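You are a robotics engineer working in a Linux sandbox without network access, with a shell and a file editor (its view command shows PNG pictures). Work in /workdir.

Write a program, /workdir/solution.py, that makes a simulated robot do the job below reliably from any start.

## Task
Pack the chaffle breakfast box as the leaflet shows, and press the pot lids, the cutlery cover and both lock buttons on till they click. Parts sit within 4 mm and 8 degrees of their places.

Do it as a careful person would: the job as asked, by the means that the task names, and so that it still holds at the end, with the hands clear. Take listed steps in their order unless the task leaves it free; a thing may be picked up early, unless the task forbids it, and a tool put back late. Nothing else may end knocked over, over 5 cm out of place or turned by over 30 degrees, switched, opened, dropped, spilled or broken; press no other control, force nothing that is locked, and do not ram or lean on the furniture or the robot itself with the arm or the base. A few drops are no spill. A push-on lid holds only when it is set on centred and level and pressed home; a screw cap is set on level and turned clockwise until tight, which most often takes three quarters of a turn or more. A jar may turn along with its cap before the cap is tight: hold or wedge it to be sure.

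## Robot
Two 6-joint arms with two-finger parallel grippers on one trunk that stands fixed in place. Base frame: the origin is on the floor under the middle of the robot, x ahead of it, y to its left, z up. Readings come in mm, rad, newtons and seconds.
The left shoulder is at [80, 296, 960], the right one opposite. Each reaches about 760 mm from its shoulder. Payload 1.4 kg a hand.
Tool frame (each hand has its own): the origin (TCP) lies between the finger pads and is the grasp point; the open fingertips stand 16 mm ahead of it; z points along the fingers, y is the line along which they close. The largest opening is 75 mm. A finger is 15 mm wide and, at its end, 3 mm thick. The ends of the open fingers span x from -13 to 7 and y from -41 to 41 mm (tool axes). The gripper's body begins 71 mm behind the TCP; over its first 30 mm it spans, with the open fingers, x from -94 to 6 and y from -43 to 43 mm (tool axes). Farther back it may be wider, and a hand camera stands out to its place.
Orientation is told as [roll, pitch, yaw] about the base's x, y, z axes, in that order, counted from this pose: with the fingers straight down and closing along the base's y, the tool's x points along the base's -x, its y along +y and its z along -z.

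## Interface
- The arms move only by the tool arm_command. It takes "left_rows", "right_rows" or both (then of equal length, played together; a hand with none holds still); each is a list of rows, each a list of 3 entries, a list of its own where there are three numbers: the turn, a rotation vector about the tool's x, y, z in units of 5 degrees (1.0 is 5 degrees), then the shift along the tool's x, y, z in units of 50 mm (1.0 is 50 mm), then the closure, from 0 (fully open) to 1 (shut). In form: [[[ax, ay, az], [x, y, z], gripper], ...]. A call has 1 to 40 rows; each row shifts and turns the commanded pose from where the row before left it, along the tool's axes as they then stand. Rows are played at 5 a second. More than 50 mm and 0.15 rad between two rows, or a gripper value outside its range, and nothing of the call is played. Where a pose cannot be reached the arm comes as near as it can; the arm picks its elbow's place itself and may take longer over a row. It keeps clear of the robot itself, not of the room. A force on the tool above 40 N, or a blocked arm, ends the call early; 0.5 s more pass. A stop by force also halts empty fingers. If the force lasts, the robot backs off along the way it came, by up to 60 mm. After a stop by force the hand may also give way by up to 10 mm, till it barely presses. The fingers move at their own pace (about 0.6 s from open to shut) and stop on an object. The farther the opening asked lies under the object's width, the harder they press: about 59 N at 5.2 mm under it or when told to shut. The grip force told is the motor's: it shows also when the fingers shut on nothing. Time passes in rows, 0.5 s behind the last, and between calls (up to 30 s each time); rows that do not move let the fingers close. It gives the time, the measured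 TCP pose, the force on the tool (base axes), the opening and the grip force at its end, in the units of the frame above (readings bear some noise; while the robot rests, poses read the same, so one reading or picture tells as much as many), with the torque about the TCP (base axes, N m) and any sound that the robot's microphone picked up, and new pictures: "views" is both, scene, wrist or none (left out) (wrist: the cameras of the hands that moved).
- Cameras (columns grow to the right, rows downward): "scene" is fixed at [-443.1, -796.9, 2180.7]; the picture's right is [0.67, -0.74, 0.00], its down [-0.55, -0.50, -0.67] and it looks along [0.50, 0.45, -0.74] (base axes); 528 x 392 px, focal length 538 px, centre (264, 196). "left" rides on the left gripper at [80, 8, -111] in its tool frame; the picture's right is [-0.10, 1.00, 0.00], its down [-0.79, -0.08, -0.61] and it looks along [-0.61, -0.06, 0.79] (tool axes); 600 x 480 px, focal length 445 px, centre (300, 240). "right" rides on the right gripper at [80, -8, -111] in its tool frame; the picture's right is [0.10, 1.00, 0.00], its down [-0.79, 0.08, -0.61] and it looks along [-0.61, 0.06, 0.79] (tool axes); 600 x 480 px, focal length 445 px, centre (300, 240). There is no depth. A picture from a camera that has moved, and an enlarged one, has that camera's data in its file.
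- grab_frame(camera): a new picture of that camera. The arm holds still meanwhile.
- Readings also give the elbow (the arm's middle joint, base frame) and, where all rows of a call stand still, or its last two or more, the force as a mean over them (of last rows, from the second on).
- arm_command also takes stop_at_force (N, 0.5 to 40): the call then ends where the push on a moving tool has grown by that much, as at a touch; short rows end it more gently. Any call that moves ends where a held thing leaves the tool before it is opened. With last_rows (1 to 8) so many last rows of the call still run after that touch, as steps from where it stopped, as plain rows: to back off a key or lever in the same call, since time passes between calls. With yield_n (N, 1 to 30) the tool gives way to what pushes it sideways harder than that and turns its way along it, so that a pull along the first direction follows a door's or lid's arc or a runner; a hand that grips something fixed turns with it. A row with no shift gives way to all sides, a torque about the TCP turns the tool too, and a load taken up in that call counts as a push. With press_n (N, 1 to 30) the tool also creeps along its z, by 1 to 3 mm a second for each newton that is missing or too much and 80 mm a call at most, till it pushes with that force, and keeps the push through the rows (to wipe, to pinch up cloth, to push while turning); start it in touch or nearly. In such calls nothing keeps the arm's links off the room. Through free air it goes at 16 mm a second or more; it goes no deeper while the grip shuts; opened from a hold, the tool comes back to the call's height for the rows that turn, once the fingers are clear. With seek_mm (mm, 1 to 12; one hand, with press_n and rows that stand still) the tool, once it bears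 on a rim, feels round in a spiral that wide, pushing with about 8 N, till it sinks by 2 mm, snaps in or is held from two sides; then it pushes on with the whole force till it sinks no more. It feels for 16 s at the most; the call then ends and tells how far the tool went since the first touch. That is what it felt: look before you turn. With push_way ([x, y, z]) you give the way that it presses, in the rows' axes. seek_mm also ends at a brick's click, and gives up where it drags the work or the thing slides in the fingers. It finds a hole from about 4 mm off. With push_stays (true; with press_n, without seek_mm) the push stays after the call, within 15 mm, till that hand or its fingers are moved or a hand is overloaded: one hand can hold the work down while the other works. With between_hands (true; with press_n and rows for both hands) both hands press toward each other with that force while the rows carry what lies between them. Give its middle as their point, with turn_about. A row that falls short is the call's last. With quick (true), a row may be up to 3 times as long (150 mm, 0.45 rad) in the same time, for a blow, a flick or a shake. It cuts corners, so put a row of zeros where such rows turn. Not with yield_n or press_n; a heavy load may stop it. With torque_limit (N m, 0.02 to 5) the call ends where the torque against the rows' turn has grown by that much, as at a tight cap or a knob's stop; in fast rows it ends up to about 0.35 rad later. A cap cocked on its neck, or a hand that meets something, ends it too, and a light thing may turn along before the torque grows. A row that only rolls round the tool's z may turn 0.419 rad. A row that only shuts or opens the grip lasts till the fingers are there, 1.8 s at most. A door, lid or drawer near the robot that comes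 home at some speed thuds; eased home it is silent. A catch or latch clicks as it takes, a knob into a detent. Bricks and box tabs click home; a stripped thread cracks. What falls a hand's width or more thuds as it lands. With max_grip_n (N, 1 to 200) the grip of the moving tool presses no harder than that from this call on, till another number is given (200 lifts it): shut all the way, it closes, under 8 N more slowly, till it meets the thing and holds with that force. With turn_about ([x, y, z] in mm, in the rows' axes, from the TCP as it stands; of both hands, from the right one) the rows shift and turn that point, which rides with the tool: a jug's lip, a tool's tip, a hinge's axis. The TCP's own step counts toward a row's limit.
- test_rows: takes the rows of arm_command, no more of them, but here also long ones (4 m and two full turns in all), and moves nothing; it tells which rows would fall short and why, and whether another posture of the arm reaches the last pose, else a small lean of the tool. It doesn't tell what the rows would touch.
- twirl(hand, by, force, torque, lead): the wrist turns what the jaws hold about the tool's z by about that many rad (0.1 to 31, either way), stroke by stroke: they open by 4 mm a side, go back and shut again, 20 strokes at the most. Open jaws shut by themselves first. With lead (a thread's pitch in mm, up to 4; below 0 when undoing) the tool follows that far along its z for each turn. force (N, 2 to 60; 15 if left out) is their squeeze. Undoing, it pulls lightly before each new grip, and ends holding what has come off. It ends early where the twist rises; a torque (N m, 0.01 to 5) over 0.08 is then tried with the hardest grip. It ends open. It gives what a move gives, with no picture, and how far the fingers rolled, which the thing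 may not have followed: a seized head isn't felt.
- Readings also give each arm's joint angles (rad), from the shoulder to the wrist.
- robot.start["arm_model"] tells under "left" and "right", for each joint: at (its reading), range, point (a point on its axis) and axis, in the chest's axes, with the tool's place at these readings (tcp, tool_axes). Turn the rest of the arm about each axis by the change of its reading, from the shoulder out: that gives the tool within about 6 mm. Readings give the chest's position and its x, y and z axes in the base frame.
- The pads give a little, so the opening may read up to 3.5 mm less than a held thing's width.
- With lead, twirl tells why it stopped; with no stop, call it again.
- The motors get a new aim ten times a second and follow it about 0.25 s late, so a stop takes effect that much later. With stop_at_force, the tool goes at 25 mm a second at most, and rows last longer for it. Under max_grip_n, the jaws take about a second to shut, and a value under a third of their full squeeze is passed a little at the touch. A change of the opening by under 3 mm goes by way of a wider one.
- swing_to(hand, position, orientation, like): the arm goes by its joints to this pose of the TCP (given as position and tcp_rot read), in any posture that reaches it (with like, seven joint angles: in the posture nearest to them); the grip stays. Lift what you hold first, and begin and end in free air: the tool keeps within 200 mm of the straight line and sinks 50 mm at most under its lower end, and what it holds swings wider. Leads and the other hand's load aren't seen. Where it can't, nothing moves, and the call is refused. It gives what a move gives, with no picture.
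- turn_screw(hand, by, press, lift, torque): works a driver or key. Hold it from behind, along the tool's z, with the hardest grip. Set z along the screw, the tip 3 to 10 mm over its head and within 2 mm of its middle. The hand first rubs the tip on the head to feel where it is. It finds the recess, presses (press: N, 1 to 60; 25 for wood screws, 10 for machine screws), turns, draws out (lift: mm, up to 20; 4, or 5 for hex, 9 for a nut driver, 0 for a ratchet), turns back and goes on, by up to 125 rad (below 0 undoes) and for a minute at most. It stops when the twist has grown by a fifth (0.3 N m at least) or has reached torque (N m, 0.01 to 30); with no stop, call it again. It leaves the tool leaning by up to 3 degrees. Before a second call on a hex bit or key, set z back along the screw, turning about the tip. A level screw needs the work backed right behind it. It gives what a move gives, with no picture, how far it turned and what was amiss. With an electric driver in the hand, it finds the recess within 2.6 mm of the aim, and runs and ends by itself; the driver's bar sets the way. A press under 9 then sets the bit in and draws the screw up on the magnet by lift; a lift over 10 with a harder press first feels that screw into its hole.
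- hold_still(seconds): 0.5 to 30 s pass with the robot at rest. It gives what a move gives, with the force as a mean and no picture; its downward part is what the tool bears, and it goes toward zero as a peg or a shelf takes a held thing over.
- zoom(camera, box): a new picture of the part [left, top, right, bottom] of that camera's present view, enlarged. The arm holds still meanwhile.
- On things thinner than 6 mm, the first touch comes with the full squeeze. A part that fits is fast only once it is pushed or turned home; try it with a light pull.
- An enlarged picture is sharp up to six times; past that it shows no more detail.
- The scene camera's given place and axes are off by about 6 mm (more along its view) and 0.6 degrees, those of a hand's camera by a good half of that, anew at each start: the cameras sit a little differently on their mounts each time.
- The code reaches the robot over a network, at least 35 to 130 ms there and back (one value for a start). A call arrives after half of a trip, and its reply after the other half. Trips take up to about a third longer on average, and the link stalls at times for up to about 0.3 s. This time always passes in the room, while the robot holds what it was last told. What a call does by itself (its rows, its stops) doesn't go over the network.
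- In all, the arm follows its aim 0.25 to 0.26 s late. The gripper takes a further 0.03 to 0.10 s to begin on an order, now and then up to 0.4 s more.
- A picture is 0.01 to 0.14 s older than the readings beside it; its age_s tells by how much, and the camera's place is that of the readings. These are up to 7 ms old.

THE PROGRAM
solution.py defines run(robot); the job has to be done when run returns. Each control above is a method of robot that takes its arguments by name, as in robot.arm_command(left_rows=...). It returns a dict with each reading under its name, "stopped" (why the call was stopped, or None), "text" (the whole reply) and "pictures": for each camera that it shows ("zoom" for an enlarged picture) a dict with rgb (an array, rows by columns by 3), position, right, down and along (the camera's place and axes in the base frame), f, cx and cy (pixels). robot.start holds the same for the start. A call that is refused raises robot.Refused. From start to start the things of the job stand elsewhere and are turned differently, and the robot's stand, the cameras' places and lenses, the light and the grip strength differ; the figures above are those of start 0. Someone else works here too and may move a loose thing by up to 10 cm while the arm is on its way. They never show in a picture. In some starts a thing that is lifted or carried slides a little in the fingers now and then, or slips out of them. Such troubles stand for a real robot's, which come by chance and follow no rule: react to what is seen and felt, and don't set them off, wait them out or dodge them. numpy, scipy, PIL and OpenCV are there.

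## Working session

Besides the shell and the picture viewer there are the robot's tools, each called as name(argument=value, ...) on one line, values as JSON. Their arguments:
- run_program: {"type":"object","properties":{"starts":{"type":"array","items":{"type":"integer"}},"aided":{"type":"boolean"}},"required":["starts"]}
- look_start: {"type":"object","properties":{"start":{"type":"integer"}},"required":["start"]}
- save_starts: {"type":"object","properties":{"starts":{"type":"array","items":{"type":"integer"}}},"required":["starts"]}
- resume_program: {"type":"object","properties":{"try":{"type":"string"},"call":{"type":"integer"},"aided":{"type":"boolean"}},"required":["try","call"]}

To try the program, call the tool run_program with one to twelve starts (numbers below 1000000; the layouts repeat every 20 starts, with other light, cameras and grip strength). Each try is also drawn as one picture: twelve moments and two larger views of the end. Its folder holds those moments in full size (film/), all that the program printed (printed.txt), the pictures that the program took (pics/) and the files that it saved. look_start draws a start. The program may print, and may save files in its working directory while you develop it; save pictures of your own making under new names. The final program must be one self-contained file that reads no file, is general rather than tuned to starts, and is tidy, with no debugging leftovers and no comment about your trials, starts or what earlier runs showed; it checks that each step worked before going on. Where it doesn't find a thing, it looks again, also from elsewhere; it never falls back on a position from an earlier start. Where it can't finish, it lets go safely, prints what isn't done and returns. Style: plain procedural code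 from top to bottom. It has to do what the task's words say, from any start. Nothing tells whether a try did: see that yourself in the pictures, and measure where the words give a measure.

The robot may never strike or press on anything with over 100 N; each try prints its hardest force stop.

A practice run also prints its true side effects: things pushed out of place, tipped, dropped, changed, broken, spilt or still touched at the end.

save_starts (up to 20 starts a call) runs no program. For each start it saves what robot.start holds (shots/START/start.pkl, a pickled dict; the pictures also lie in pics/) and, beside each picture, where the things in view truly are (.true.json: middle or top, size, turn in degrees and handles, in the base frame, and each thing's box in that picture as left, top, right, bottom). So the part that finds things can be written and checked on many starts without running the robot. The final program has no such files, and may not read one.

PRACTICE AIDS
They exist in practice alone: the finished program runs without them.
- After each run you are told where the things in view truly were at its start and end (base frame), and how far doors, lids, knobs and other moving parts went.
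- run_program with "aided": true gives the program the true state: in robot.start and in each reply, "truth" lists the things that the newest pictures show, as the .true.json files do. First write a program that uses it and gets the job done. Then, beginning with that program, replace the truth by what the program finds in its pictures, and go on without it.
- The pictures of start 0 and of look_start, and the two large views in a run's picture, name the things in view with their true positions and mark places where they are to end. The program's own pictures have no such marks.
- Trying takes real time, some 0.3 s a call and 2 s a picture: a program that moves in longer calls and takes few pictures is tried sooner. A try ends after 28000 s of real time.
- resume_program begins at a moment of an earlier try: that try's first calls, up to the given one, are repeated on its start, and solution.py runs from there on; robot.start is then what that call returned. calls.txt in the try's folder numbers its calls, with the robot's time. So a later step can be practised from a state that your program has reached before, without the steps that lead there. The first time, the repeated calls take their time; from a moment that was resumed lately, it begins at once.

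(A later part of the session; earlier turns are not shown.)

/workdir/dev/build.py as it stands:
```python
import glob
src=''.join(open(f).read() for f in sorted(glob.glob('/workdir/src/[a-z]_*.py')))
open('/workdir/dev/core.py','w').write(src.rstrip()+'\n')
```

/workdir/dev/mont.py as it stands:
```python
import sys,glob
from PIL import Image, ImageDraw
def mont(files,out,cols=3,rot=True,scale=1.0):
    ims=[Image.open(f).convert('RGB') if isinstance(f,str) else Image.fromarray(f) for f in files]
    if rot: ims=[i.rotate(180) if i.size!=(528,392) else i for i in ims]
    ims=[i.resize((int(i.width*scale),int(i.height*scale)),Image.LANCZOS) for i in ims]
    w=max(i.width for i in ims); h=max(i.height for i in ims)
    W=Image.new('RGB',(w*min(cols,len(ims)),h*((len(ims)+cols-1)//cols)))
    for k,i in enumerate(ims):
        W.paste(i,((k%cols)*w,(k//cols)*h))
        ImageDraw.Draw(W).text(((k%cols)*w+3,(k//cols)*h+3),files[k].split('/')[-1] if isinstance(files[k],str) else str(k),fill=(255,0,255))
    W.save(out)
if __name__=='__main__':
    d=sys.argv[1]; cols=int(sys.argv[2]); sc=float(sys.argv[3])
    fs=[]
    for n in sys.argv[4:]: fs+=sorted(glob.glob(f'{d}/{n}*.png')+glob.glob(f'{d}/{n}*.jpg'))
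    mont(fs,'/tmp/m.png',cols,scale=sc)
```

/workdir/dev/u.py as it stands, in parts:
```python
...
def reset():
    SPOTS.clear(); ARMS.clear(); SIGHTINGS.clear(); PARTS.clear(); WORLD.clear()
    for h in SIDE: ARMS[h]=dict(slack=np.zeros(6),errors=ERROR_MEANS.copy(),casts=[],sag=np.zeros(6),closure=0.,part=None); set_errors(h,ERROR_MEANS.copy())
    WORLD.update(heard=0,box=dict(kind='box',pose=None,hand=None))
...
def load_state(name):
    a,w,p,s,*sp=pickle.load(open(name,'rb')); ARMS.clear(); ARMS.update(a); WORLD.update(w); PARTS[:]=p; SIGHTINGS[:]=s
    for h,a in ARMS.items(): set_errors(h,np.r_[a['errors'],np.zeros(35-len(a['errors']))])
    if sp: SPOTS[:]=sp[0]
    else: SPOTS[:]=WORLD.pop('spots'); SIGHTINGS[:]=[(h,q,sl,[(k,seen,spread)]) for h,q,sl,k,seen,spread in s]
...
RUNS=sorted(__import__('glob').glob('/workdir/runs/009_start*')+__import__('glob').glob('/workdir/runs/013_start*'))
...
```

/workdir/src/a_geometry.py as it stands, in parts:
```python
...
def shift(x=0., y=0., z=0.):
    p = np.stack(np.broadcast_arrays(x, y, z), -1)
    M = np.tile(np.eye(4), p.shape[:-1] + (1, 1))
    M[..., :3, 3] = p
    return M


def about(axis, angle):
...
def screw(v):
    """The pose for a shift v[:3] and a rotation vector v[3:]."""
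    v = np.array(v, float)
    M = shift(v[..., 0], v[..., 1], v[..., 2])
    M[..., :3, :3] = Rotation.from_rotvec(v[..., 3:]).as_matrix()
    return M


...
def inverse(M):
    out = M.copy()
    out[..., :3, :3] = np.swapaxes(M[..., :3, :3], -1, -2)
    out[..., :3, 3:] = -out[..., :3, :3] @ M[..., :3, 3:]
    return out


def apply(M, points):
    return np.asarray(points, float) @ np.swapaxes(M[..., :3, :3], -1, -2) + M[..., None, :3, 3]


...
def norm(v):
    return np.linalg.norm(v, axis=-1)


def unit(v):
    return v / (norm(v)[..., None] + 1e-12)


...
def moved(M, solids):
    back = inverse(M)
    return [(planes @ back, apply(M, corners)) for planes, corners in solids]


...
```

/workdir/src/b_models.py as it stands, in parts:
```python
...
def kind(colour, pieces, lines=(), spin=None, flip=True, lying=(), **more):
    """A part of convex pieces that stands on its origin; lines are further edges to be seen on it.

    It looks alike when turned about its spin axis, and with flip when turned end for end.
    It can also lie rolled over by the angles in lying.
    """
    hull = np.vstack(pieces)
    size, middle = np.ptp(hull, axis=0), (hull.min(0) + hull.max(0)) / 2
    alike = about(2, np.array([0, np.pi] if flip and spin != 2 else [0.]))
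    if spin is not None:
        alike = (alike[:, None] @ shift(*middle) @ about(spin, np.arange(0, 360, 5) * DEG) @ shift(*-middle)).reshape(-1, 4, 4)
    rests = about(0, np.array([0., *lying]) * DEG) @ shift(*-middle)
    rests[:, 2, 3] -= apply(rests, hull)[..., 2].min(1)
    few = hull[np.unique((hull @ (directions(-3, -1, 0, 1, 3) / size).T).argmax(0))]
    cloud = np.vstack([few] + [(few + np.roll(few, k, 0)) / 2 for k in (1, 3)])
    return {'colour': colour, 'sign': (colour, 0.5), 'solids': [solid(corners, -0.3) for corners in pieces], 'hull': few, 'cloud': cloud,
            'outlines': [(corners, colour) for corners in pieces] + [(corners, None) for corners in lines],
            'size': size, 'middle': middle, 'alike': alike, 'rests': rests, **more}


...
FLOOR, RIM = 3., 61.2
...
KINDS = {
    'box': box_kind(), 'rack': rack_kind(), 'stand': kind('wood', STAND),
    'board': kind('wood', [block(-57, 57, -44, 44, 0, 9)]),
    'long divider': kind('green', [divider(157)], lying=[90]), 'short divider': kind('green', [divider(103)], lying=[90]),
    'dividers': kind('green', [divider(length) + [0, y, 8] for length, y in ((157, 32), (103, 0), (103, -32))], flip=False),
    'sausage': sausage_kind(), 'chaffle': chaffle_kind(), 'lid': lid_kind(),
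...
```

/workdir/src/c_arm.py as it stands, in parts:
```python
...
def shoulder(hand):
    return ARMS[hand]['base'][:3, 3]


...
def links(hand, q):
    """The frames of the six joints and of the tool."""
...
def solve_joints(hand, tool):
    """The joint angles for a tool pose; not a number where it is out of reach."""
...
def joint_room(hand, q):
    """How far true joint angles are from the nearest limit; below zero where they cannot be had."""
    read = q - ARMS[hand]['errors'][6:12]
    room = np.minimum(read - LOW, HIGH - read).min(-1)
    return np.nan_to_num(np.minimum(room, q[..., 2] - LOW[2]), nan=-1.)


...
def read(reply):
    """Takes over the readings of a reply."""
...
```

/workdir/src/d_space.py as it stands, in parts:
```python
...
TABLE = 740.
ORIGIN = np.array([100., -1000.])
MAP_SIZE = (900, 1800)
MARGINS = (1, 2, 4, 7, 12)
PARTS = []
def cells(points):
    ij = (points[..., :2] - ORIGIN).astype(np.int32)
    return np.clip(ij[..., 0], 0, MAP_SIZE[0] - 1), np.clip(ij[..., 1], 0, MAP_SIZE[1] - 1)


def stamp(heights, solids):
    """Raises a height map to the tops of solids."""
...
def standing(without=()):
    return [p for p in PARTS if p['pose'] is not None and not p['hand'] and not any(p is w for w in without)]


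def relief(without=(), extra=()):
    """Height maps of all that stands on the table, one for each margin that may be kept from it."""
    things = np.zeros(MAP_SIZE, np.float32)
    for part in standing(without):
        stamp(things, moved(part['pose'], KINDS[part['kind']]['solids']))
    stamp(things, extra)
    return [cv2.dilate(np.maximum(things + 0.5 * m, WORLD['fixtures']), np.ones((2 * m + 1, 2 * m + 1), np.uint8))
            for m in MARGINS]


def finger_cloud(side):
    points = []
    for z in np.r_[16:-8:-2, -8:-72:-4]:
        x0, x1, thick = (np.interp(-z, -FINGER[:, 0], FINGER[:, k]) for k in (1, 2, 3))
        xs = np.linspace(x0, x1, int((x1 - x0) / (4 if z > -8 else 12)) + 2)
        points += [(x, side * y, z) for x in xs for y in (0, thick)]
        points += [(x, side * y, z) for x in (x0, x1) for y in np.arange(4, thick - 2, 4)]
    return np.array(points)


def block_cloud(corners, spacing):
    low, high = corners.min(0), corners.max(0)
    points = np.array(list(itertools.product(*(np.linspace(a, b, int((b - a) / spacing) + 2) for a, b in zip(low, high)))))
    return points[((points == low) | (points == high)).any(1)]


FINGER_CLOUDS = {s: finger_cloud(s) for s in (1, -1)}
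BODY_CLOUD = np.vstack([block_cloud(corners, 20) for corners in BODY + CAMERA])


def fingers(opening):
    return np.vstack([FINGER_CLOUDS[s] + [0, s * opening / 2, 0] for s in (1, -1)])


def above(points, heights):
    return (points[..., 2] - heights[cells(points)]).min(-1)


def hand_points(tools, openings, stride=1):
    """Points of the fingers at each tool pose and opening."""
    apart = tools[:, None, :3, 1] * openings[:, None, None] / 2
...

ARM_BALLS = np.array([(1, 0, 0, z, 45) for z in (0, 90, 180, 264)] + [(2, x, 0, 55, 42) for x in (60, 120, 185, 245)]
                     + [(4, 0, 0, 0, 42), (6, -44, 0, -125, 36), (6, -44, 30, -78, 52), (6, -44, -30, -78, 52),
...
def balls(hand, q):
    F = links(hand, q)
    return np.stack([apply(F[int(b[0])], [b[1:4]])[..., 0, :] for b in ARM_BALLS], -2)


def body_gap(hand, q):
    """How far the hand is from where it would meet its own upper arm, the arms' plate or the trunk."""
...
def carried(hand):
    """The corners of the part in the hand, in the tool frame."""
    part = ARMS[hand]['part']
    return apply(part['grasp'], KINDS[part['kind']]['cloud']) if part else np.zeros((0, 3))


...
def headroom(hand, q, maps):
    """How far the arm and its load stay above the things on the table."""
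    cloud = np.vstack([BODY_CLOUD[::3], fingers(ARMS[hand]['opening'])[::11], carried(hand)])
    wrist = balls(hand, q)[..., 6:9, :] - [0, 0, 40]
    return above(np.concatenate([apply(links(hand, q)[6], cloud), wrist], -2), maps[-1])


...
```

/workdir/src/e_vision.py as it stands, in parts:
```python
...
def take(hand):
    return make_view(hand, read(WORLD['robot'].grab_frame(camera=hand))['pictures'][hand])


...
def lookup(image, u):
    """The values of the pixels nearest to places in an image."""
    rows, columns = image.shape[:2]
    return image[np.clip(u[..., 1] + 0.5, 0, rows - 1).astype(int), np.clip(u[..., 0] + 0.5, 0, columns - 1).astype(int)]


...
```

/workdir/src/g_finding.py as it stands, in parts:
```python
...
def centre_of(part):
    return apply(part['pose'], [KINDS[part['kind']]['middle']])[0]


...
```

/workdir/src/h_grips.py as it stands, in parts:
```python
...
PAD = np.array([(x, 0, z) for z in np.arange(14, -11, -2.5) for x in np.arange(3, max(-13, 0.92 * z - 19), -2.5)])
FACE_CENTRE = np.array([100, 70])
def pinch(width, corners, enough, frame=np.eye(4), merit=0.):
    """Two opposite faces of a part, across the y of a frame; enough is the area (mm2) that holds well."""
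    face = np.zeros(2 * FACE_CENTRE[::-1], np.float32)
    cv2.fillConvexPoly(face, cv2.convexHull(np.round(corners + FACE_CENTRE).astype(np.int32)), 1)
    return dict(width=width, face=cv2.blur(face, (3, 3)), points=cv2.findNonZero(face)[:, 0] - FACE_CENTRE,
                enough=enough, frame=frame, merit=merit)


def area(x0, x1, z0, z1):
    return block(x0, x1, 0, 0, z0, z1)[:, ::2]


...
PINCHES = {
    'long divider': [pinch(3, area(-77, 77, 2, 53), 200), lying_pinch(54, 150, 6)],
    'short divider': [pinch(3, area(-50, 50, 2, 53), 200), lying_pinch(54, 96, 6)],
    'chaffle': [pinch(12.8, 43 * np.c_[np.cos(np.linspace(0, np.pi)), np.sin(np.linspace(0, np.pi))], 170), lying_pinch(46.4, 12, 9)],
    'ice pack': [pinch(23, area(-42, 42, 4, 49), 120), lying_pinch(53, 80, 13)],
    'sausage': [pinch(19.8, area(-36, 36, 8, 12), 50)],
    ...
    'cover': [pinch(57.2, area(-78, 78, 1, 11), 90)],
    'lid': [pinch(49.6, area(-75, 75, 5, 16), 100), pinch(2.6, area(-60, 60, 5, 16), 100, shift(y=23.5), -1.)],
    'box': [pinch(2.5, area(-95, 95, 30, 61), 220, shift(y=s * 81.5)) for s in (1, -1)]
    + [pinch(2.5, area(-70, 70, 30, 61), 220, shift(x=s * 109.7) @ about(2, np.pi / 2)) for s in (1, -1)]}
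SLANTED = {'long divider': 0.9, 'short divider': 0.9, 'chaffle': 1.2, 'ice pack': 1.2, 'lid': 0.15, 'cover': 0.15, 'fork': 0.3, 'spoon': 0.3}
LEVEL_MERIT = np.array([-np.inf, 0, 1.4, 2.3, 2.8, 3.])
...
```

```bash
cd /workdir; python3 - <<'E'
s=open('src/d_space.py').read()
a=s.index('def relief'); b=s.index('ARM_BALLS =')
s=s[:a]+'''def relief(without=(), extra=()):
    """Height maps of all that stands on the table, one for each margin that may be kept from it."""
    things = np.zeros(MAP_SIZE, np.float32)
    for part in standing(without):
        stamp(things, moved(part['pose'], KINDS[part['kind']]['solids']))
    stamp(things, extra)
    return [cv2.dilate(np.maximum(things + 0.5 * m, WORLD['fixtures']), np.ones((2 * m + 1, 2 * m + 1), np.uint8))
            for m in MARGINS]


def finger_cloud():
    """Points on both shut fingers, and the side that each belongs to."""
    points = []
    for z in np.r_[16:-20:-4, -20:-72:-6]:
        x0, x1, thick = (np.interp(-z, -FINGER[:, 0], FINGER[:, k]) for k in (1, 2, 3))
        xs = np.linspace(x0, x1, 4 if z == 16 else 3)
        points += [(x, s * y, z, s) for s in (1, -1) for x in xs for y in (0, thick)]
    return np.array(points)


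def block_cloud(corners, spacing):
    low, high = corners.min(0), corners.max(0)
    points = np.array(list(itertools.product(*(np.linspace(a, b, int((b - a) / spacing) + 2) for a, b in zip(low, high)))))
    return points[((points == low) | (points == high)).sum(1) > 1]


FINGER_CLOUD = finger_cloud()
BODY_CLOUD = np.vstack([block_cloud(corners, 16) for corners in BODY + CAMERA])


def fingers(opening):
    return FINGER_CLOUD[:, :3] + FINGER_CLOUD[:, 3:] * [0, opening / 2, 0]


def over_cells(tools, points, openings=0.):
    """For points that ride with tools, their heights and their cells in the flattened map. A fourth column tells the finger."""
    rows = np.concatenate([tools[:, :3, :3], tools[:, :3, 1:2] * np.reshape(openings, (-1, 1, 1)) / 2, tools[:, :3, 3:]], -1)
    rows[:, :2, 4] -= ORIGIN
    columns = np.c_[points, np.zeros((len(points), 4 - points.shape[1])), np.ones(len(points))].astype(np.float32)
    x, y, z = (rows[:, k].astype(np.float32) @ columns.T for k in range(3))
    return z, x.astype(np.int32) * MAP_SIZE[1] + y.astype(np.int32)


def above(tools, points, heights):
    z, cell = over_cells(tools, points)
    return (z - heights.take(cell, mode='clip')).min(1)


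def clearance(tools, openings, maps):
    """For each tool pose, how many of the margins the hand keeps; 0 where it collides."""
    level = np.zeros(len(tools), int)
    for first in range(0, len(tools), 1000):
        some = np.arange(first, min(first + 1000, len(tools)))
        z, cell = over_cells(tools[some], FINGER_CLOUD, openings[some])
        for heights in maps:
            free = (z > heights.take(cell, mode='clip')).all(1)
            if heights is maps[0]:
                free[free] = above(tools[some[free]], BODY_CLOUD, maps[3]) > 4
            some, z, cell = some[free], z[free], cell[free]
            level[some] += 1
    return level


'''+s[b:]
s=s.replace('''    cloud = np.vstack([BODY_CLOUD[::3], fingers(ARMS[hand]['opening'])[::11], carried(hand)])
    wrist = balls(hand, q)[..., 6:9, :] - [0, 0, 40]
    return above(np.concatenate([apply(links(hand, q)[6], cloud), wrist], -2), maps[-1])''','''    cloud = np.vstack([BODY_CLOUD, fingers(ARMS[hand]['opening']), carried(hand)])
    wrist = balls(hand, q)[:, 6:9] - [0, 0, 40]
    return np.minimum(above(links(hand, q)[6], cloud, maps[-1]), (wrist[..., 2] - maps[-1][cells(wrist)]).min(1))''')
open('src/d_space.py','w').write(s)
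s=open('src/b_models.py').read()
s=s.replace("'size': size, 'middle': middle,","'size': size, 'middle': middle, 'spin': spin, 'flip': flip and spin != 2,")
open('src/b_models.py','w').write(s)
s=open('src/h_grips.py').read()
a=s.index('SLANTED =')
s=s[:a]+'''SLANTED = {'long divider': 1., 'short divider': 1., 'chaffle': 1.2, 'ice pack': 1.2, 'sausage': 0.8,
           'lid': 0.15, 'cover': 0.15, 'fork': 0.4, 'spoon': 0.4}
DROPS = {'sausage': 8, 'ice pack': 26, 'fork': 9, 'spoon': 9, 'chaffle': 8}
LEVEL_MERIT = np.array([-np.inf, 0, 1.4, 2.3, 2.8, 3.])
HOVER = 45.


def shape_grips(name, which, tools):
    """Centres tool poses, in the part's frame, between the faces of their pinches and tells how well they hold.

    A tool may come at a slant; 'grip' is its pose once the part has turned into the fingers.
    """
    count = len(tools)
    out = dict(which=which, tool=tools.copy(), grip=tools.copy(), span=np.zeros(count), width=np.zeros(count), mark=np.zeros(count))
    for k, faces in enumerate(PINCHES[name]):
        these = which == k
        local = inverse(faces['frame']) @ tools[these]
        pads, sign = apply(local, PAD), np.sign(local[:, 1, 1])
        across = local[:, :3, 1] * sign[:, None]
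        reaches, areas, middle = [], [], 0
        for s in (1, -1):
            way = (s * faces['width'] / 2 - pads[..., 1]) / across[:, 1:2]
            hits = pads[..., ::2] + way[..., None] * across[:, None, ::2]
            touch = lookup(faces['face'], hits + FACE_CENTRE)
            reaches.append(np.where(touch > 0.3, s * way, -200).max(1, initial=-200))
            areas.append(touch.sum(1) * 6.25)
            middle = middle + (touch * hits[..., 0]).sum(1) / (2 * touch.sum(1) + 1e-6)
        local[:, :3, 3] += across * (reaches[0] - reaches[1])[:, None] / 2
        slant, hold = np.arccos(np.minimum(across[:, 1], 1)), np.minimum(*areas) / faces['enough']
        square = screw(np.c_[0 * across, unit(np.cross(across, [0, 1, 0])) * slant[:, None]]) @ local
        square[:, :3, 3] = local[:, :3, 3] * [1, 0, 1]
        lever = abs(middle - apply(inverse(faces['frame']), [KINDS[name]['middle']])[0, 0])
        out['tool'][these], out['grip'][these] = faces['frame'] @ local, faces['frame'] @ square
        out['span'][these], out['width'][these] = sum(reaches), faces['width']
        out['mark'][these] = np.where((hold > 0.25) & (slant < SLANTED.get(name, 0) + 0.01),
                                      faces['merit'] + 4 * np.minimum(hold, 1) - lever / 30 - 3 * slant, -np.inf)
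    return out


def some_of(table, rows):
    return {key: column[rows] for key, column in table.items()}


def together(*tables):
    return {key: np.concatenate([table[key] for table in tables]) for key in tables[0]}


def best_of(table, count=None):
    order = np.argsort(-table['mark'])
    return some_of(table, order[np.isfinite(table['mark'][order])][:count])


def spots_on(name, which):
    """Poses on the upper faces of pinches."""
    spots = np.zeros((len(which), 4, 4))
    for k, faces in enumerate(PINCHES[name]):
        x, z = faces['points'][RANDOM.integers(len(faces['points']), size=(2, (which == k).sum()))].T
        spots[which == k] = faces['frame'] @ shift(x[:, 0], 0, z.max(1))
    return spots


def pad_spots(count):
    return shift(*-PAD[RANDOM.integers(len(PAD) // 2, size=count)].T)


def square_grips(name, count):
    """Grips that come square to the faces."""
    which = RANDOM.integers(len(PINCHES[name]), size=count)
    turns = about(1, np.pi + RANDOM.uniform(-1.3, 1.3, count) * RANDOM.choice([0.3, 1], count)) @ about(2, RANDOM.choice([0, np.pi], count))
    return shape_grips(name, which, spots_on(name, which) @ turns @ pad_spots(count))


def slanting_grips(hand, part, count):
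    """Grips that come from where the arm can reach."""
    which = RANDOM.integers(len(PINCHES[part['kind']]), size=count)
    toward = np.arctan2(*(centre_of(part) - shoulder(hand))[1::-1])
    yaw, lean, roll = RANDOM.uniform([-1.3, 0, -2.1], [1.3, 1.3, 2.1], (count, 3)).T
    tools = about(2, toward + yaw * RANDOM.choice([0.4, 1], count)) @ about(1, -lean) @ about(2, roll) @ about(1, np.pi)
    spots = part['pose'] @ spots_on(part['kind'], which)
    tools[:, :3, 3] = spots[:, :3, 3]
    tools = tools @ pad_spots(count)
    good = np.flatnonzero(abs((tools[:, :3, 1] * spots[:, :3, 1]).sum(1)) > np.cos(SLANTED[part['kind']]))
    good = good[comfort(hand, tools[good]) > 0][:3000]
    return shape_grips(part['kind'], which[good], inverse(part['pose']) @ tools[good])


def comfort(hand, tools):
    """How easily the arm takes tool poses: 1 with room to spare, below 0 where it cannot."""
    q = solve_joints(hand, tools)
    reach = 516 * (np.cos(0.09) - np.cos((np.nan_to_num(q[..., 2]) - 0.24) / 2))
    return np.minimum(np.minimum(joint_room(hand, q) / 0.15, reach / 20), 1)


def rate(hand, tools, openings, worth, maps, lift):
    """Marks for tool poses at which to take or leave a part, coming from and going to a height above."""
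    shape = tools.shape[:-2]
    tools, openings, worth = tools.reshape(-1, 4, 4), np.broadcast_to(openings, shape).ravel(), np.broadcast_to(worth, shape).ravel()
    marks, worth = np.full(len(tools), -np.inf), worth - np.arccos(np.clip(-tools[:, 2, 2], -1, 1)) ** 2
    some = np.flatnonzero(tools[:, 2, 2] < -0.25)
    for height in (0, lift):
        ease = comfort(hand, shift(z=height) @ tools[some])
        worth[some] += ease
        some = some[ease > 0.1]
    marks[some] = worth[some] + LEVEL_MERIT[clearance(tools[some], openings[some], maps)]
    cramped = some[np.isfinite(marks[some]) & (norm((tools[some, :3, 3] - shoulder(hand))[:, :2]) < 370)]
    marks[cramped[body_gap(hand, solve_joints(hand, tools[cramped])) < 0]] = -np.inf
    return marks.reshape(shape)


def spin_of(name, numbers):
    """Turns about a part's spin axis, chosen by numbers from 0 to 1."""
    shape = KINDS[name]
    angles = {2: 2 * np.pi * numbers, 0: 0.7 * (2 * numbers - 1) * abs(2 * numbers - 1), None: 0 * numbers}[shape['spin']]
    return shift(*shape['middle']) @ about(shape['spin'] or 0, angles) @ shift(*-shape['middle'])


def taking(part, maps):
    """The task of picking a part up. A way of doing it: the spin of the grip about the part, and the opening."""
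    name = part['kind']

    def tools_for(grips, ways):
        return (part['pose'] @ spin_of(name, ways[:, 0]) @ grips['tool'][:, None],
                np.minimum(grips['span'][:, None] + 7 + 22 * ways[:, 1].clip(0, 1), FULL_OPENING))

    def judge(hand, grips, ways):
        tools, openings = tools_for(grips, ways)
        tipping = abs((part['pose'] @ (grips['tool'] - grips['grip']))[:, 2, 1:2])
        return rate(hand, tools, openings, -(6 if 'divider' in name else 2) * tipping - openings / 60, maps, HOVER)
    return dict(key='take', judge=judge, tools=tools_for, size=2, count=4 if KINDS[name]['spin'] is None else 40)


def seating(part, seat, maps):
    """The task of setting a part into its seat. A way of doing it: its spin, its end for end, the height to let go from."""
    name, lift = part['kind'], max(25., TABLE + RIM + 14 - seat[2, 3])

    def drop_for(ways):
        return DROPS.get(name, 0) * (1.3 * ways[:, 2] - 0.3).clip(0, 1)

    def seats_for(ways):
        return about(2, np.pi * (ways[:, 1] > 0.5) * KINDS[name]['flip']) @ spin_of(name, ways[:, 0])

    def judge(hand, grips, ways):
        tools = shift(z=drop_for(ways)) @ seat @ seats_for(ways) @ grips['grip'][:, None]
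        return rate(hand, tools, grips['width'][:, None] + 4, -0.15 * drop_for(ways), maps, lift)
    return dict(key='leave', judge=judge, drop=drop_for, turn=seats_for, size=3, lift=lift,
                count=40 if KINDS[name]['spin'] is not None else 12 if name in DROPS else 4)


def with_task(hand, grips, task, known=None, more=1):
    """The grips that serve for a task as well, each with its best way of doing it; known ways are varied."""
    count = task['count'] * more
    ways = (RANDOM.permuted(np.indices((count, task['size']))[0], axis=0) + RANDOM.random((count, task['size']))) / count
    if known is not None:
        varied = known[RANDOM.integers(len(known), size=count // 3)]
        ways = np.vstack([known[:2], varied + RANDOM.normal(size=varied.shape) * RANDOM.choice([0.015, 0.1], varied.shape), ways[:count // 4 + 1]])
    marks = task['judge'](hand, grips, ways)
    return best_of({**grips, 'mark': grips['mark'] + marks.max(1), task['key']: ways[marks.argmax(1)]})


def improved(hand, name, grips, tasks, rounds=3):
    """Of the grips and of variations of the best, those that serve for all the tasks, the best first."""
    grips = best_of(grips)
    for task in tasks:
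        grips = with_task(hand, grips, task)
    for turn in range(rounds if len(grips['mark']) else 0):
        parents = some_of(grips, (RANDOM.random(200) ** 2 * min(len(grips['mark']), 16)).astype(int))
        slanting = abs(parents['tool'] - parents['grip']).max((1, 2)) > 0.005
        moves = RANDOM.normal(size=(200, 6)) * [5, 0, 3, 0.1, 0.16, 0.1] * RANDOM.choice([0.25, 1], (200, 1)) * 0.8 ** turn
        moves[~slanting, 3::2] = 0
        children = best_of(shape_grips(name, parents['which'], parents['tool'] @ screw(moves)))
        for task in tasks:
            children = with_task(hand, children, task, grips[task['key']][:8])
        grips = best_of(together(grips, children))
    return grips


def top_mark(grips):
    return grips['mark'].max(initial=-np.inf)


def picks(hand, part, maps):
    """The ways for a hand to pick a part up, the best first."""
    name, task = part['kind'], taking(part, maps)
    grips = improved(hand, name, square_grips(name, 300 if KINDS[name]['spin'] is not None else 1500), [task])
    if name in SLANTED and top_mark(grips) < 7:
        grips = best_of(together(grips, improved(hand, name, slanting_grips(hand, part, 60000), [task], rounds=8)))
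    return grips
'''
open('src/h_grips.py','w').write(s)
E
python3 dev/build.py; cd dev; cat > g2.py <<'E'
from u import *
import sys
def desc(part,F,maps):
    o=some_of(F,[0]); t,op=taking(part,maps)['tools'](o,o['take']); t=t[0,0]
    a=np.degrees(np.arccos(np.clip((inverse(o['grip'])@o['tool'])[0,1,1],-1,1)))
    return '%.1f(p%d lean%.0f sl%.0f roll%.0f op%.0f L%d)'%(o['mark'][0],o['which'][0],np.degrees(np.arccos(-t[2,2])),a,np.degrees(np.arcsin(abs(t[2,1]))),op[0,0],clearance(t[None],op[0],maps)[0])
if __name__=='__main__':
  for d in [r for r in RUNS if len(sys.argv)<2 or r.split('start')[1] in sys.argv[1:]]:
    reset(); load_state(d+'/state4.pkl'); t0=time.time(); out=[]; maps=relief()
    for p in PARTS:
        if p['kind'] in PINCHES:
            h=min(SIDE,key=lambda h:norm(centre_of(p)-shoulder(h))); F=picks(h,p,maps)
            r=norm((centre_of(p)-shoulder(h))[:2])
            if top_mark(F)<5.5: out.append('%s r%.0f %s'%(p['kind'][:7],r,desc(p,F,maps) if len(F['mark']) else 'NONE'))
    print(d[-7:],'%.0fs'%(time.time()-t0),'; '.join(out),flush=True)
E
timeout 500 python3 g2.py
```

```text
start17 4s chaffle r729 1.9(p0 lean62 sl43 roll42 op51 L3)
_start3 5s ice pac r739 -1.1(p0 lean64 sl53 roll41 op73 L3); long di r590 4.6(p0 lean29 sl21 roll19 op21 L3)
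_start9 6s lid r615 5.5(p0 lean51 sl3 roll0 op60 L3)
_start0 7s sausage r644 4.4(p0 lean42 sl44 roll0 op62 L3); long di r669 2.6(p0 lean54 sl47 roll0 op40 L2); short d r640 4.6(p0 lean50 sl29 roll0 op26 L2)
_start1 7s chaffle r708 NONE; long di r609 4.0(p0 lean32 sl25 roll23 op20 L3)
start10 7s ice pac r726 3.6(p0 lean63 sl38 roll0 op62 L3); chaffle r693 4.8(p0 lean55 sl34 roll0 op43 L3); long di r585 4.8(p0 lean26 sl20 roll19 op21 L3)
_start2 6s chaffle r700 4.0(p0 lean59 sl40 roll6 op47 L3); long di r706 2.2(p0 lean61 sl43 roll0 op38 L3); short d r677 3.9(p0 lean62 sl26 roll0 op22 L3)
_start4 6s ice pac r736 2.2(p0 lean64 sl39 roll39 op67 L4); chaffle r678 NONE; long di r587 5.0(p0 lean21 sl20 roll20 op25 L4)
_start5 7s chaffle r351 5.3(p1 lean9 sl2 roll4 op54 L2); long di r643 3.3(p0 lean60 sl33 roll2 op32 L2); short d r612 4.9(p0 lean44 sl23 roll12 op23 L3)
_start6 6s chaffle r737 NONE; long di r614 4.4(p0 lean43 sl22 roll16 op23 L3)
_start7 8s ice pac r666 5.3(p0 lean58 sl22 roll4 op59 L4)
_start8 8s lid r552 NONE; ice pac r724 0.2(p0 lean63 sl62 roll41 op70 L3); chaffle r710 NONE; long di r588 5.4(p0 lean46 sl19 roll8 op22 L3)
```

```bash
cd /workdir/dev; cat > g3.py <<'E'
from g2 import *
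for d,names in ((RUNS[4],'chaffle'),(RUNS[7],'chaffle'),(RUNS[9],'chaffle'),(RUNS[11],'chaffle lid'),(RUNS[0],'chaffle'),(RUNS[1],['ice pack'])):
    reset(); load_state(d+'/state4.pkl'); PARTS[:]=[p for p in PARTS if 'divider' not in p['kind'] and p['kind']!='box']; maps=relief()
    for p in PARTS:
        h=min(SIDE,key=lambda h:norm(centre_of(p)-shoulder(h))); r=norm((centre_of(p)-shoulder(h))[:2])
        if p['kind'] in names and r>540:
            for k in range(3):
                F=picks(h,p,maps); S=slanting_grips(h,p,60000)
                print(d[-7:],p['kind'],round(r),len(S['mark']),np.isfinite(S['mark']).sum(),desc(p,F,maps) if len(F['mark']) else 'NONE')
E
python3 g3.py
```

```text
_start1 chaffle 708 3000 1068 2.0(p0 lean59 sl55 roll28 op59 L3)
_start1 chaffle 708 3000 1032 2.3(p0 lean47 sl48 roll47 op59 L4)
_start1 chaffle 708 3000 1064 2.2(p0 lean47 sl47 roll47 op60 L4)
_start4 chaffle 678 3000 1131 5.7(p0 lean59 sl19 roll11 op42 L4)
_start4 chaffle 678 3000 1153 5.7(p0 lean58 sl20 roll9 op43 L4)
_start4 chaffle 678 3000 1116 5.6(p0 lean58 sl19 roll10 op41 L4)
_start6 chaffle 737 3000 1082 -0.7(p0 lean64 sl56 roll45 op57 L3)
_start6 chaffle 737 3000 1135 -0.6(p0 lean63 sl53 roll44 op58 L3)
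_start6 chaffle 737 3000 1099 -0.6(p0 lean62 sl54 roll45 op56 L3)
_start8 lid 552 103 89 2.4(p0 lean7 sl8 roll7 op60 L3)
_start8 lid 552 95 87 2.3(p0 lean7 sl8 roll7 op58 L2)
_start8 lid 552 102 88 NONE
_start8 chaffle 710 3000 1065 3.7(p0 lean61 sl36 roll35 op54 L4)
_start8 chaffle 710 3000 1088 3.8(p0 lean60 sl35 roll32 op51 L4)
_start8 chaffle 710 3000 1111 3.7(p0 lean60 sl35 roll31 op52 L4)
start17 chaffle 729 3000 1156 1.5(p0 lean51 sl46 roll46 op51 L3)
start17 chaffle 729 3000 1141 2.0(p0 lean64 sl45 roll44 op53 L3)
start17 chaffle 729 3000 1140 2.1(p0 lean63 sl45 roll43 op51 L3)
start17 chaffle 652 3000 1187 7.3(p0 lean55 sl0 roll0 op31 L4)
start17 chaffle 652 3000 1215 7.3(p0 lean55 sl0 roll0 op30 L4)
start17 chaffle 652 3000 1190 7.4(p0 lean55 sl0 roll0 op30 L4)
start17 chaffle 560 3000 1389 7.9(p0 lean30 sl0 roll0 op36 L4)
start17 chaffle 560 3000 1440 7.9(p0 lean31 sl0 roll0 op34 L4)
start17 chaffle 560 3000 1388 7.9(p0 lean30 sl0 roll0 op38 L4)
_start3 ice pack 739 3000 1339 -0.5(p0 lean64 sl53 roll40 op74 L3)
_start3 ice pack 739 3000 1359 -0.7(p0 lean64 sl54 roll40 op75 L3)
_start3 ice pack 739 3000 1335 -0.7(p0 lean64 sl54 roll40 op75 L3)
```

```bash
cd /workdir; python3 - <<'E'
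s=open('src/h_grips.py').read()
s=s.replace("""    'lid': [pinch(49.6, area(-75, 75, 5, 16), 100), pinch(2.6, area(-60, 60, 5, 16), 100, shift(y=23.5), -1.)],""","""    'lid': [pinch(49.6, area(-75, 75, 5, 16), 100)] + [pinch(2.6, area(-40, 40, 5, 16), 100, shift(y=y), -1.) for y in (-23.5, 23.5)],""")
s=s.replace("'lid': 0.15,","'lid': 0.3,")
open('src/h_grips.py','w').write(s)
E
cat > src/k_job.py <<'E'


# ---------------------------------------------------------------- the job

# The leaflet's steps in their order: the part, what it goes on, and its seat there.
STEPS = ([('long divider', 'box', shift(z=FLOOR) @ about(2, np.pi / 2))]
         + [('short divider', 'box', shift(x, y, FLOOR)) for x, y in zip((-55, 55), DIVIDER_ROWS)]
         + [('sausage', 'box', shift(55.2, y, FLOOR + 0.2)) for y in SAUSAGE_ROWS[::-1]]
         + [('ice pack', 'box', shift(-55.2, 64.9, FLOOR))]
         + [('chaffle', 'box', shift(-55.2, y, FLOOR)) for y in CHAFFLE_ROWS]
         + [(pot, 'box', shift(x, RING_ROW, FLOOR)) for pot, x in zip(('syrup pot', 'cheese pot'), RINGS)]
         + [('pot lid', pot, shift(z=29)) for pot in ('syrup pot', 'cheese pot')]
         + [('lid', 'box', shift(z=RIM))]
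         + [('button', 'box', shift(x, 0, RIM + 4.9)) for x in PINS]
         + [('fork', 'lid', shift(0, 11.8, 4.2)), ('spoon', 'lid', shift(0, -11.8, 4.2)), ('cover', 'lid', shift(z=7.3))])
E
python3 dev/build.py; cd dev; cat > g4.py <<'E'
from u import *
reset(); load_state(RUNS[1]+'/state4.pkl'); WORLD['fixtures'][:]=740
print(' '*18,' '.join('%-9s'%s[0][:9] for s in STEPS))
for x,y,yaw in [(550,-47,-90),(520,0,-90),(490,0,-90),(460,0,-90),(430,0,-90),(400,0,-90),(490,-90,-90),(460,-90,-90),(430,-90,-90),(460,-160,90),(430,-160,90),(490,-340,-90),(460,-340,-90),(430,-340,-90)]:
    box=dict(kind='box',pose=shift(x,y,740)@about(2,yaw*DEG),hand=None); PARTS[:]=[box]; out=[]
    for name,base,seat in STEPS:
        P=[p for p in PARTS if p['kind']==base][0]['pose']@seat; part=dict(kind=name,pose=P,hand=None); maps=relief(); m=[]
        for h in SIDE:
            m.append(top_mark(improved(h,name,square_grips(name,400),[seating(part,P,maps)],2)) if norm(P[:2,3]-shoulder(h)[:2])<720 else -np.inf)
        out.append('/'.join('%4.1f'%v if v>-9 else '  - ' for v in m)); PARTS.append(part)
    print('%4d %4d %4d    '%(x,y,yaw),' '.join(out),flush=True)
E
timeout 550 python3 g4.py
```

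```text
                   long divi short div short div sausage   sausage   ice pack  chaffle   chaffle   chaffle   chaffle   syrup pot cheese po pot lid   pot lid   lid       button    button    fork      spoon     cover    
 550  -47  -90      8.4/ 8.8   - /  -    - / 9.0   - / 6.6  5.9/ 7.5   - /  -    - /  -   7.6/ 7.3  8.4/ 8.4  8.1/ 8.1   - / 8.0   - / 6.7   - / 8.0   - / 7.8  7.9/ 8.9  8.2/ 7.7  7.3/ 8.8   - /  -    - / 4.0  6.9/ 8.2
 520    0  -90      8.7/ 8.8  7.6/  -   7.9/ 8.9   - / 6.5  6.6/ 7.4  2.4/ 1.9  6.7/ 4.8  8.6/ 7.6  8.7/ 8.5  8.7/ 8.1  6.3/ 8.2  5.6/ 8.0   - / 8.1  6.9/ 8.1  8.4/ 8.7  8.8/ 7.8  7.8/ 8.8  2.0/ 3.0  1.6/ 2.5  7.6/ 8.0
 490    0  -90      8.9/ 8.9  8.4/ 7.7  8.6/ 9.0  4.0/ 7.2  6.8/ 7.4  4.4/ 2.9  7.9/ 7.1  8.7/ 8.5  8.8/ 8.6  8.8/ 8.2  6.7/ 8.6  6.9/ 8.7  7.9/ 8.2  7.8/ 8.3  8.3/ 8.8  8.8/ 7.8  7.8/ 8.8  1.7/ 2.5  2.3/ 2.2  8.1/ 8.2
 460    0  -90      8.9/ 8.9  8.8/ 8.1  8.8/ 9.0  6.2/ 7.3  7.5/ 7.7  5.2/ 3.4  8.2/ 7.5  8.8/ 8.7  8.8/ 8.7  8.8/ 8.3  8.3/ 8.8  7.9/ 8.8  8.1/ 8.3  8.0/ 8.3  8.9/ 9.0  8.8/ 8.1  8.1/ 8.8  2.6/ 2.4  3.7/ 3.7  8.2/ 8.2
 430    0  -90      9.0/ 9.0  9.0/ 8.7  8.9/ 9.0  6.8/ 7.3  7.3/ 7.4  4.5/ 4.3  8.3/ 8.2  8.8/ 8.7  8.8/ 8.8  8.8/ 8.7  8.7/ 8.8  8.5/ 8.8  8.2/ 8.3  8.1/ 8.3  9.0/ 9.0  8.8/ 8.6  8.2/ 8.8  3.8/ 4.7  4.0/ 4.5  8.3/ 8.3
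 400    0  -90      9.0/ 9.0  9.0/ 8.9  9.0/ 9.0  7.1/ 7.4  7.6/ 7.3  5.2/ 4.7  8.3/ 8.2  8.8/ 8.8  8.8/ 8.8  8.8/ 8.6  8.7/ 8.7  8.6/ 8.8  8.3/ 8.3  8.2/ 8.3  9.0/ 9.0  8.8/ 8.4  8.6/ 8.8  4.2/ 4.7  4.6/ 4.9  8.3/ 8.3
 490  -90  -90      8.5/ 9.0  8.1/ 8.8  7.4/ 9.0   - / 7.3  6.1/ 7.4  3.8/ 5.1  6.9/ 8.1  8.5/ 8.8  8.6/ 8.8  8.2/ 8.5   - / 8.8   - / 8.8   - / 8.3   - / 8.3  8.2/ 9.0  8.8/ 8.6  7.3/ 8.8   - / 4.5   - / 4.6  7.7/ 8.3
 460  -90  -90      8.7/ 9.0  8.5/ 8.9  7.5/ 9.0   - / 7.3  6.4/ 7.4  3.9/ 4.6  7.6/ 8.3  8.7/ 8.8  8.7/ 8.8  8.6/ 8.8  4.0/ 8.8   - / 8.8   - / 8.3  6.6/ 8.3  8.6/ 9.0  8.8/ 8.8  7.5/ 8.8   - / 5.0   - / 4.9  7.6/ 8.3
 430  -90  -90      8.6/ 9.0  8.7/ 9.0  8.3/ 9.0  5.0/ 7.4  6.8/ 7.6  4.2/ 4.8  8.0/ 8.3  8.7/ 8.8  8.8/ 8.8  8.8/ 8.8  6.4/ 8.8  6.7/ 8.8  7.9/ 8.3  7.6/ 8.3  8.5/ 9.0  8.8/ 8.8  7.7/ 8.8   - / 4.9  2.2/ 4.8  7.9/ 8.3
 460 -160   90      8.1/ 9.0  7.9/ 9.0  8.6/ 9.0  5.3/ 7.3   - / 7.6  4.3/ 5.5   - / 8.3   - / 8.8   - / 8.8   - / 8.8  8.5/ 8.8  8.7/ 8.8  8.1/ 8.3  8.2/ 8.3  8.0/ 9.0  7.1/ 8.8  8.6/ 8.8   - / 4.6   - / 4.9  7.2/ 8.3
 430 -160   90      8.2/ 9.0  8.4/ 9.0  8.7/ 9.0  6.2/ 7.2   - / 7.5  3.7/ 5.5  6.6/ 8.3   - / 8.8   - / 8.8   - / 8.8  8.6/ 8.8  8.7/ 8.8  8.2/ 8.3  8.3/ 8.3  8.5/ 9.0  7.2/ 8.8  8.8/ 8.8   - / 5.0   - / 4.9  7.7/ 8.3
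 490 -340  -90       - / 9.0   - / 9.0   - / 9.0   - / 7.2   - / 7.5   - / 5.2   - / 8.3   - / 8.8   - / 8.8  4.7/ 8.8   - / 8.8   - / 8.8   - / 8.3   - / 8.3   - / 9.0  7.3/ 8.8   - / 8.8   - / 4.9   - / 4.9   - / 8.3
 460 -340  -90       - / 9.0   - / 9.0   - / 9.0   - / 7.3   - / 7.5   - / 5.5   - / 8.3   - / 8.8   - / 8.8   - / 8.8   - / 8.8   - / 8.8   - / 8.3   - / 8.3   - / 9.0  7.8/ 8.8   - / 8.8   - / 4.9   - / 4.8   - / 8.3
 430 -340  -90       - / 9.0   - / 9.0   - / 9.0   - / 7.3   - / 7.5   - / 5.4   - / 8.3   - / 8.8  6.6/ 8.8  5.6/ 8.8   - / 8.8   - / 8.8   - / 8.3   - / 8.3   - / 9.0  7.3/ 8.8   - / 8.8   - / 4.5   - / 4.8   - / 8.3
```

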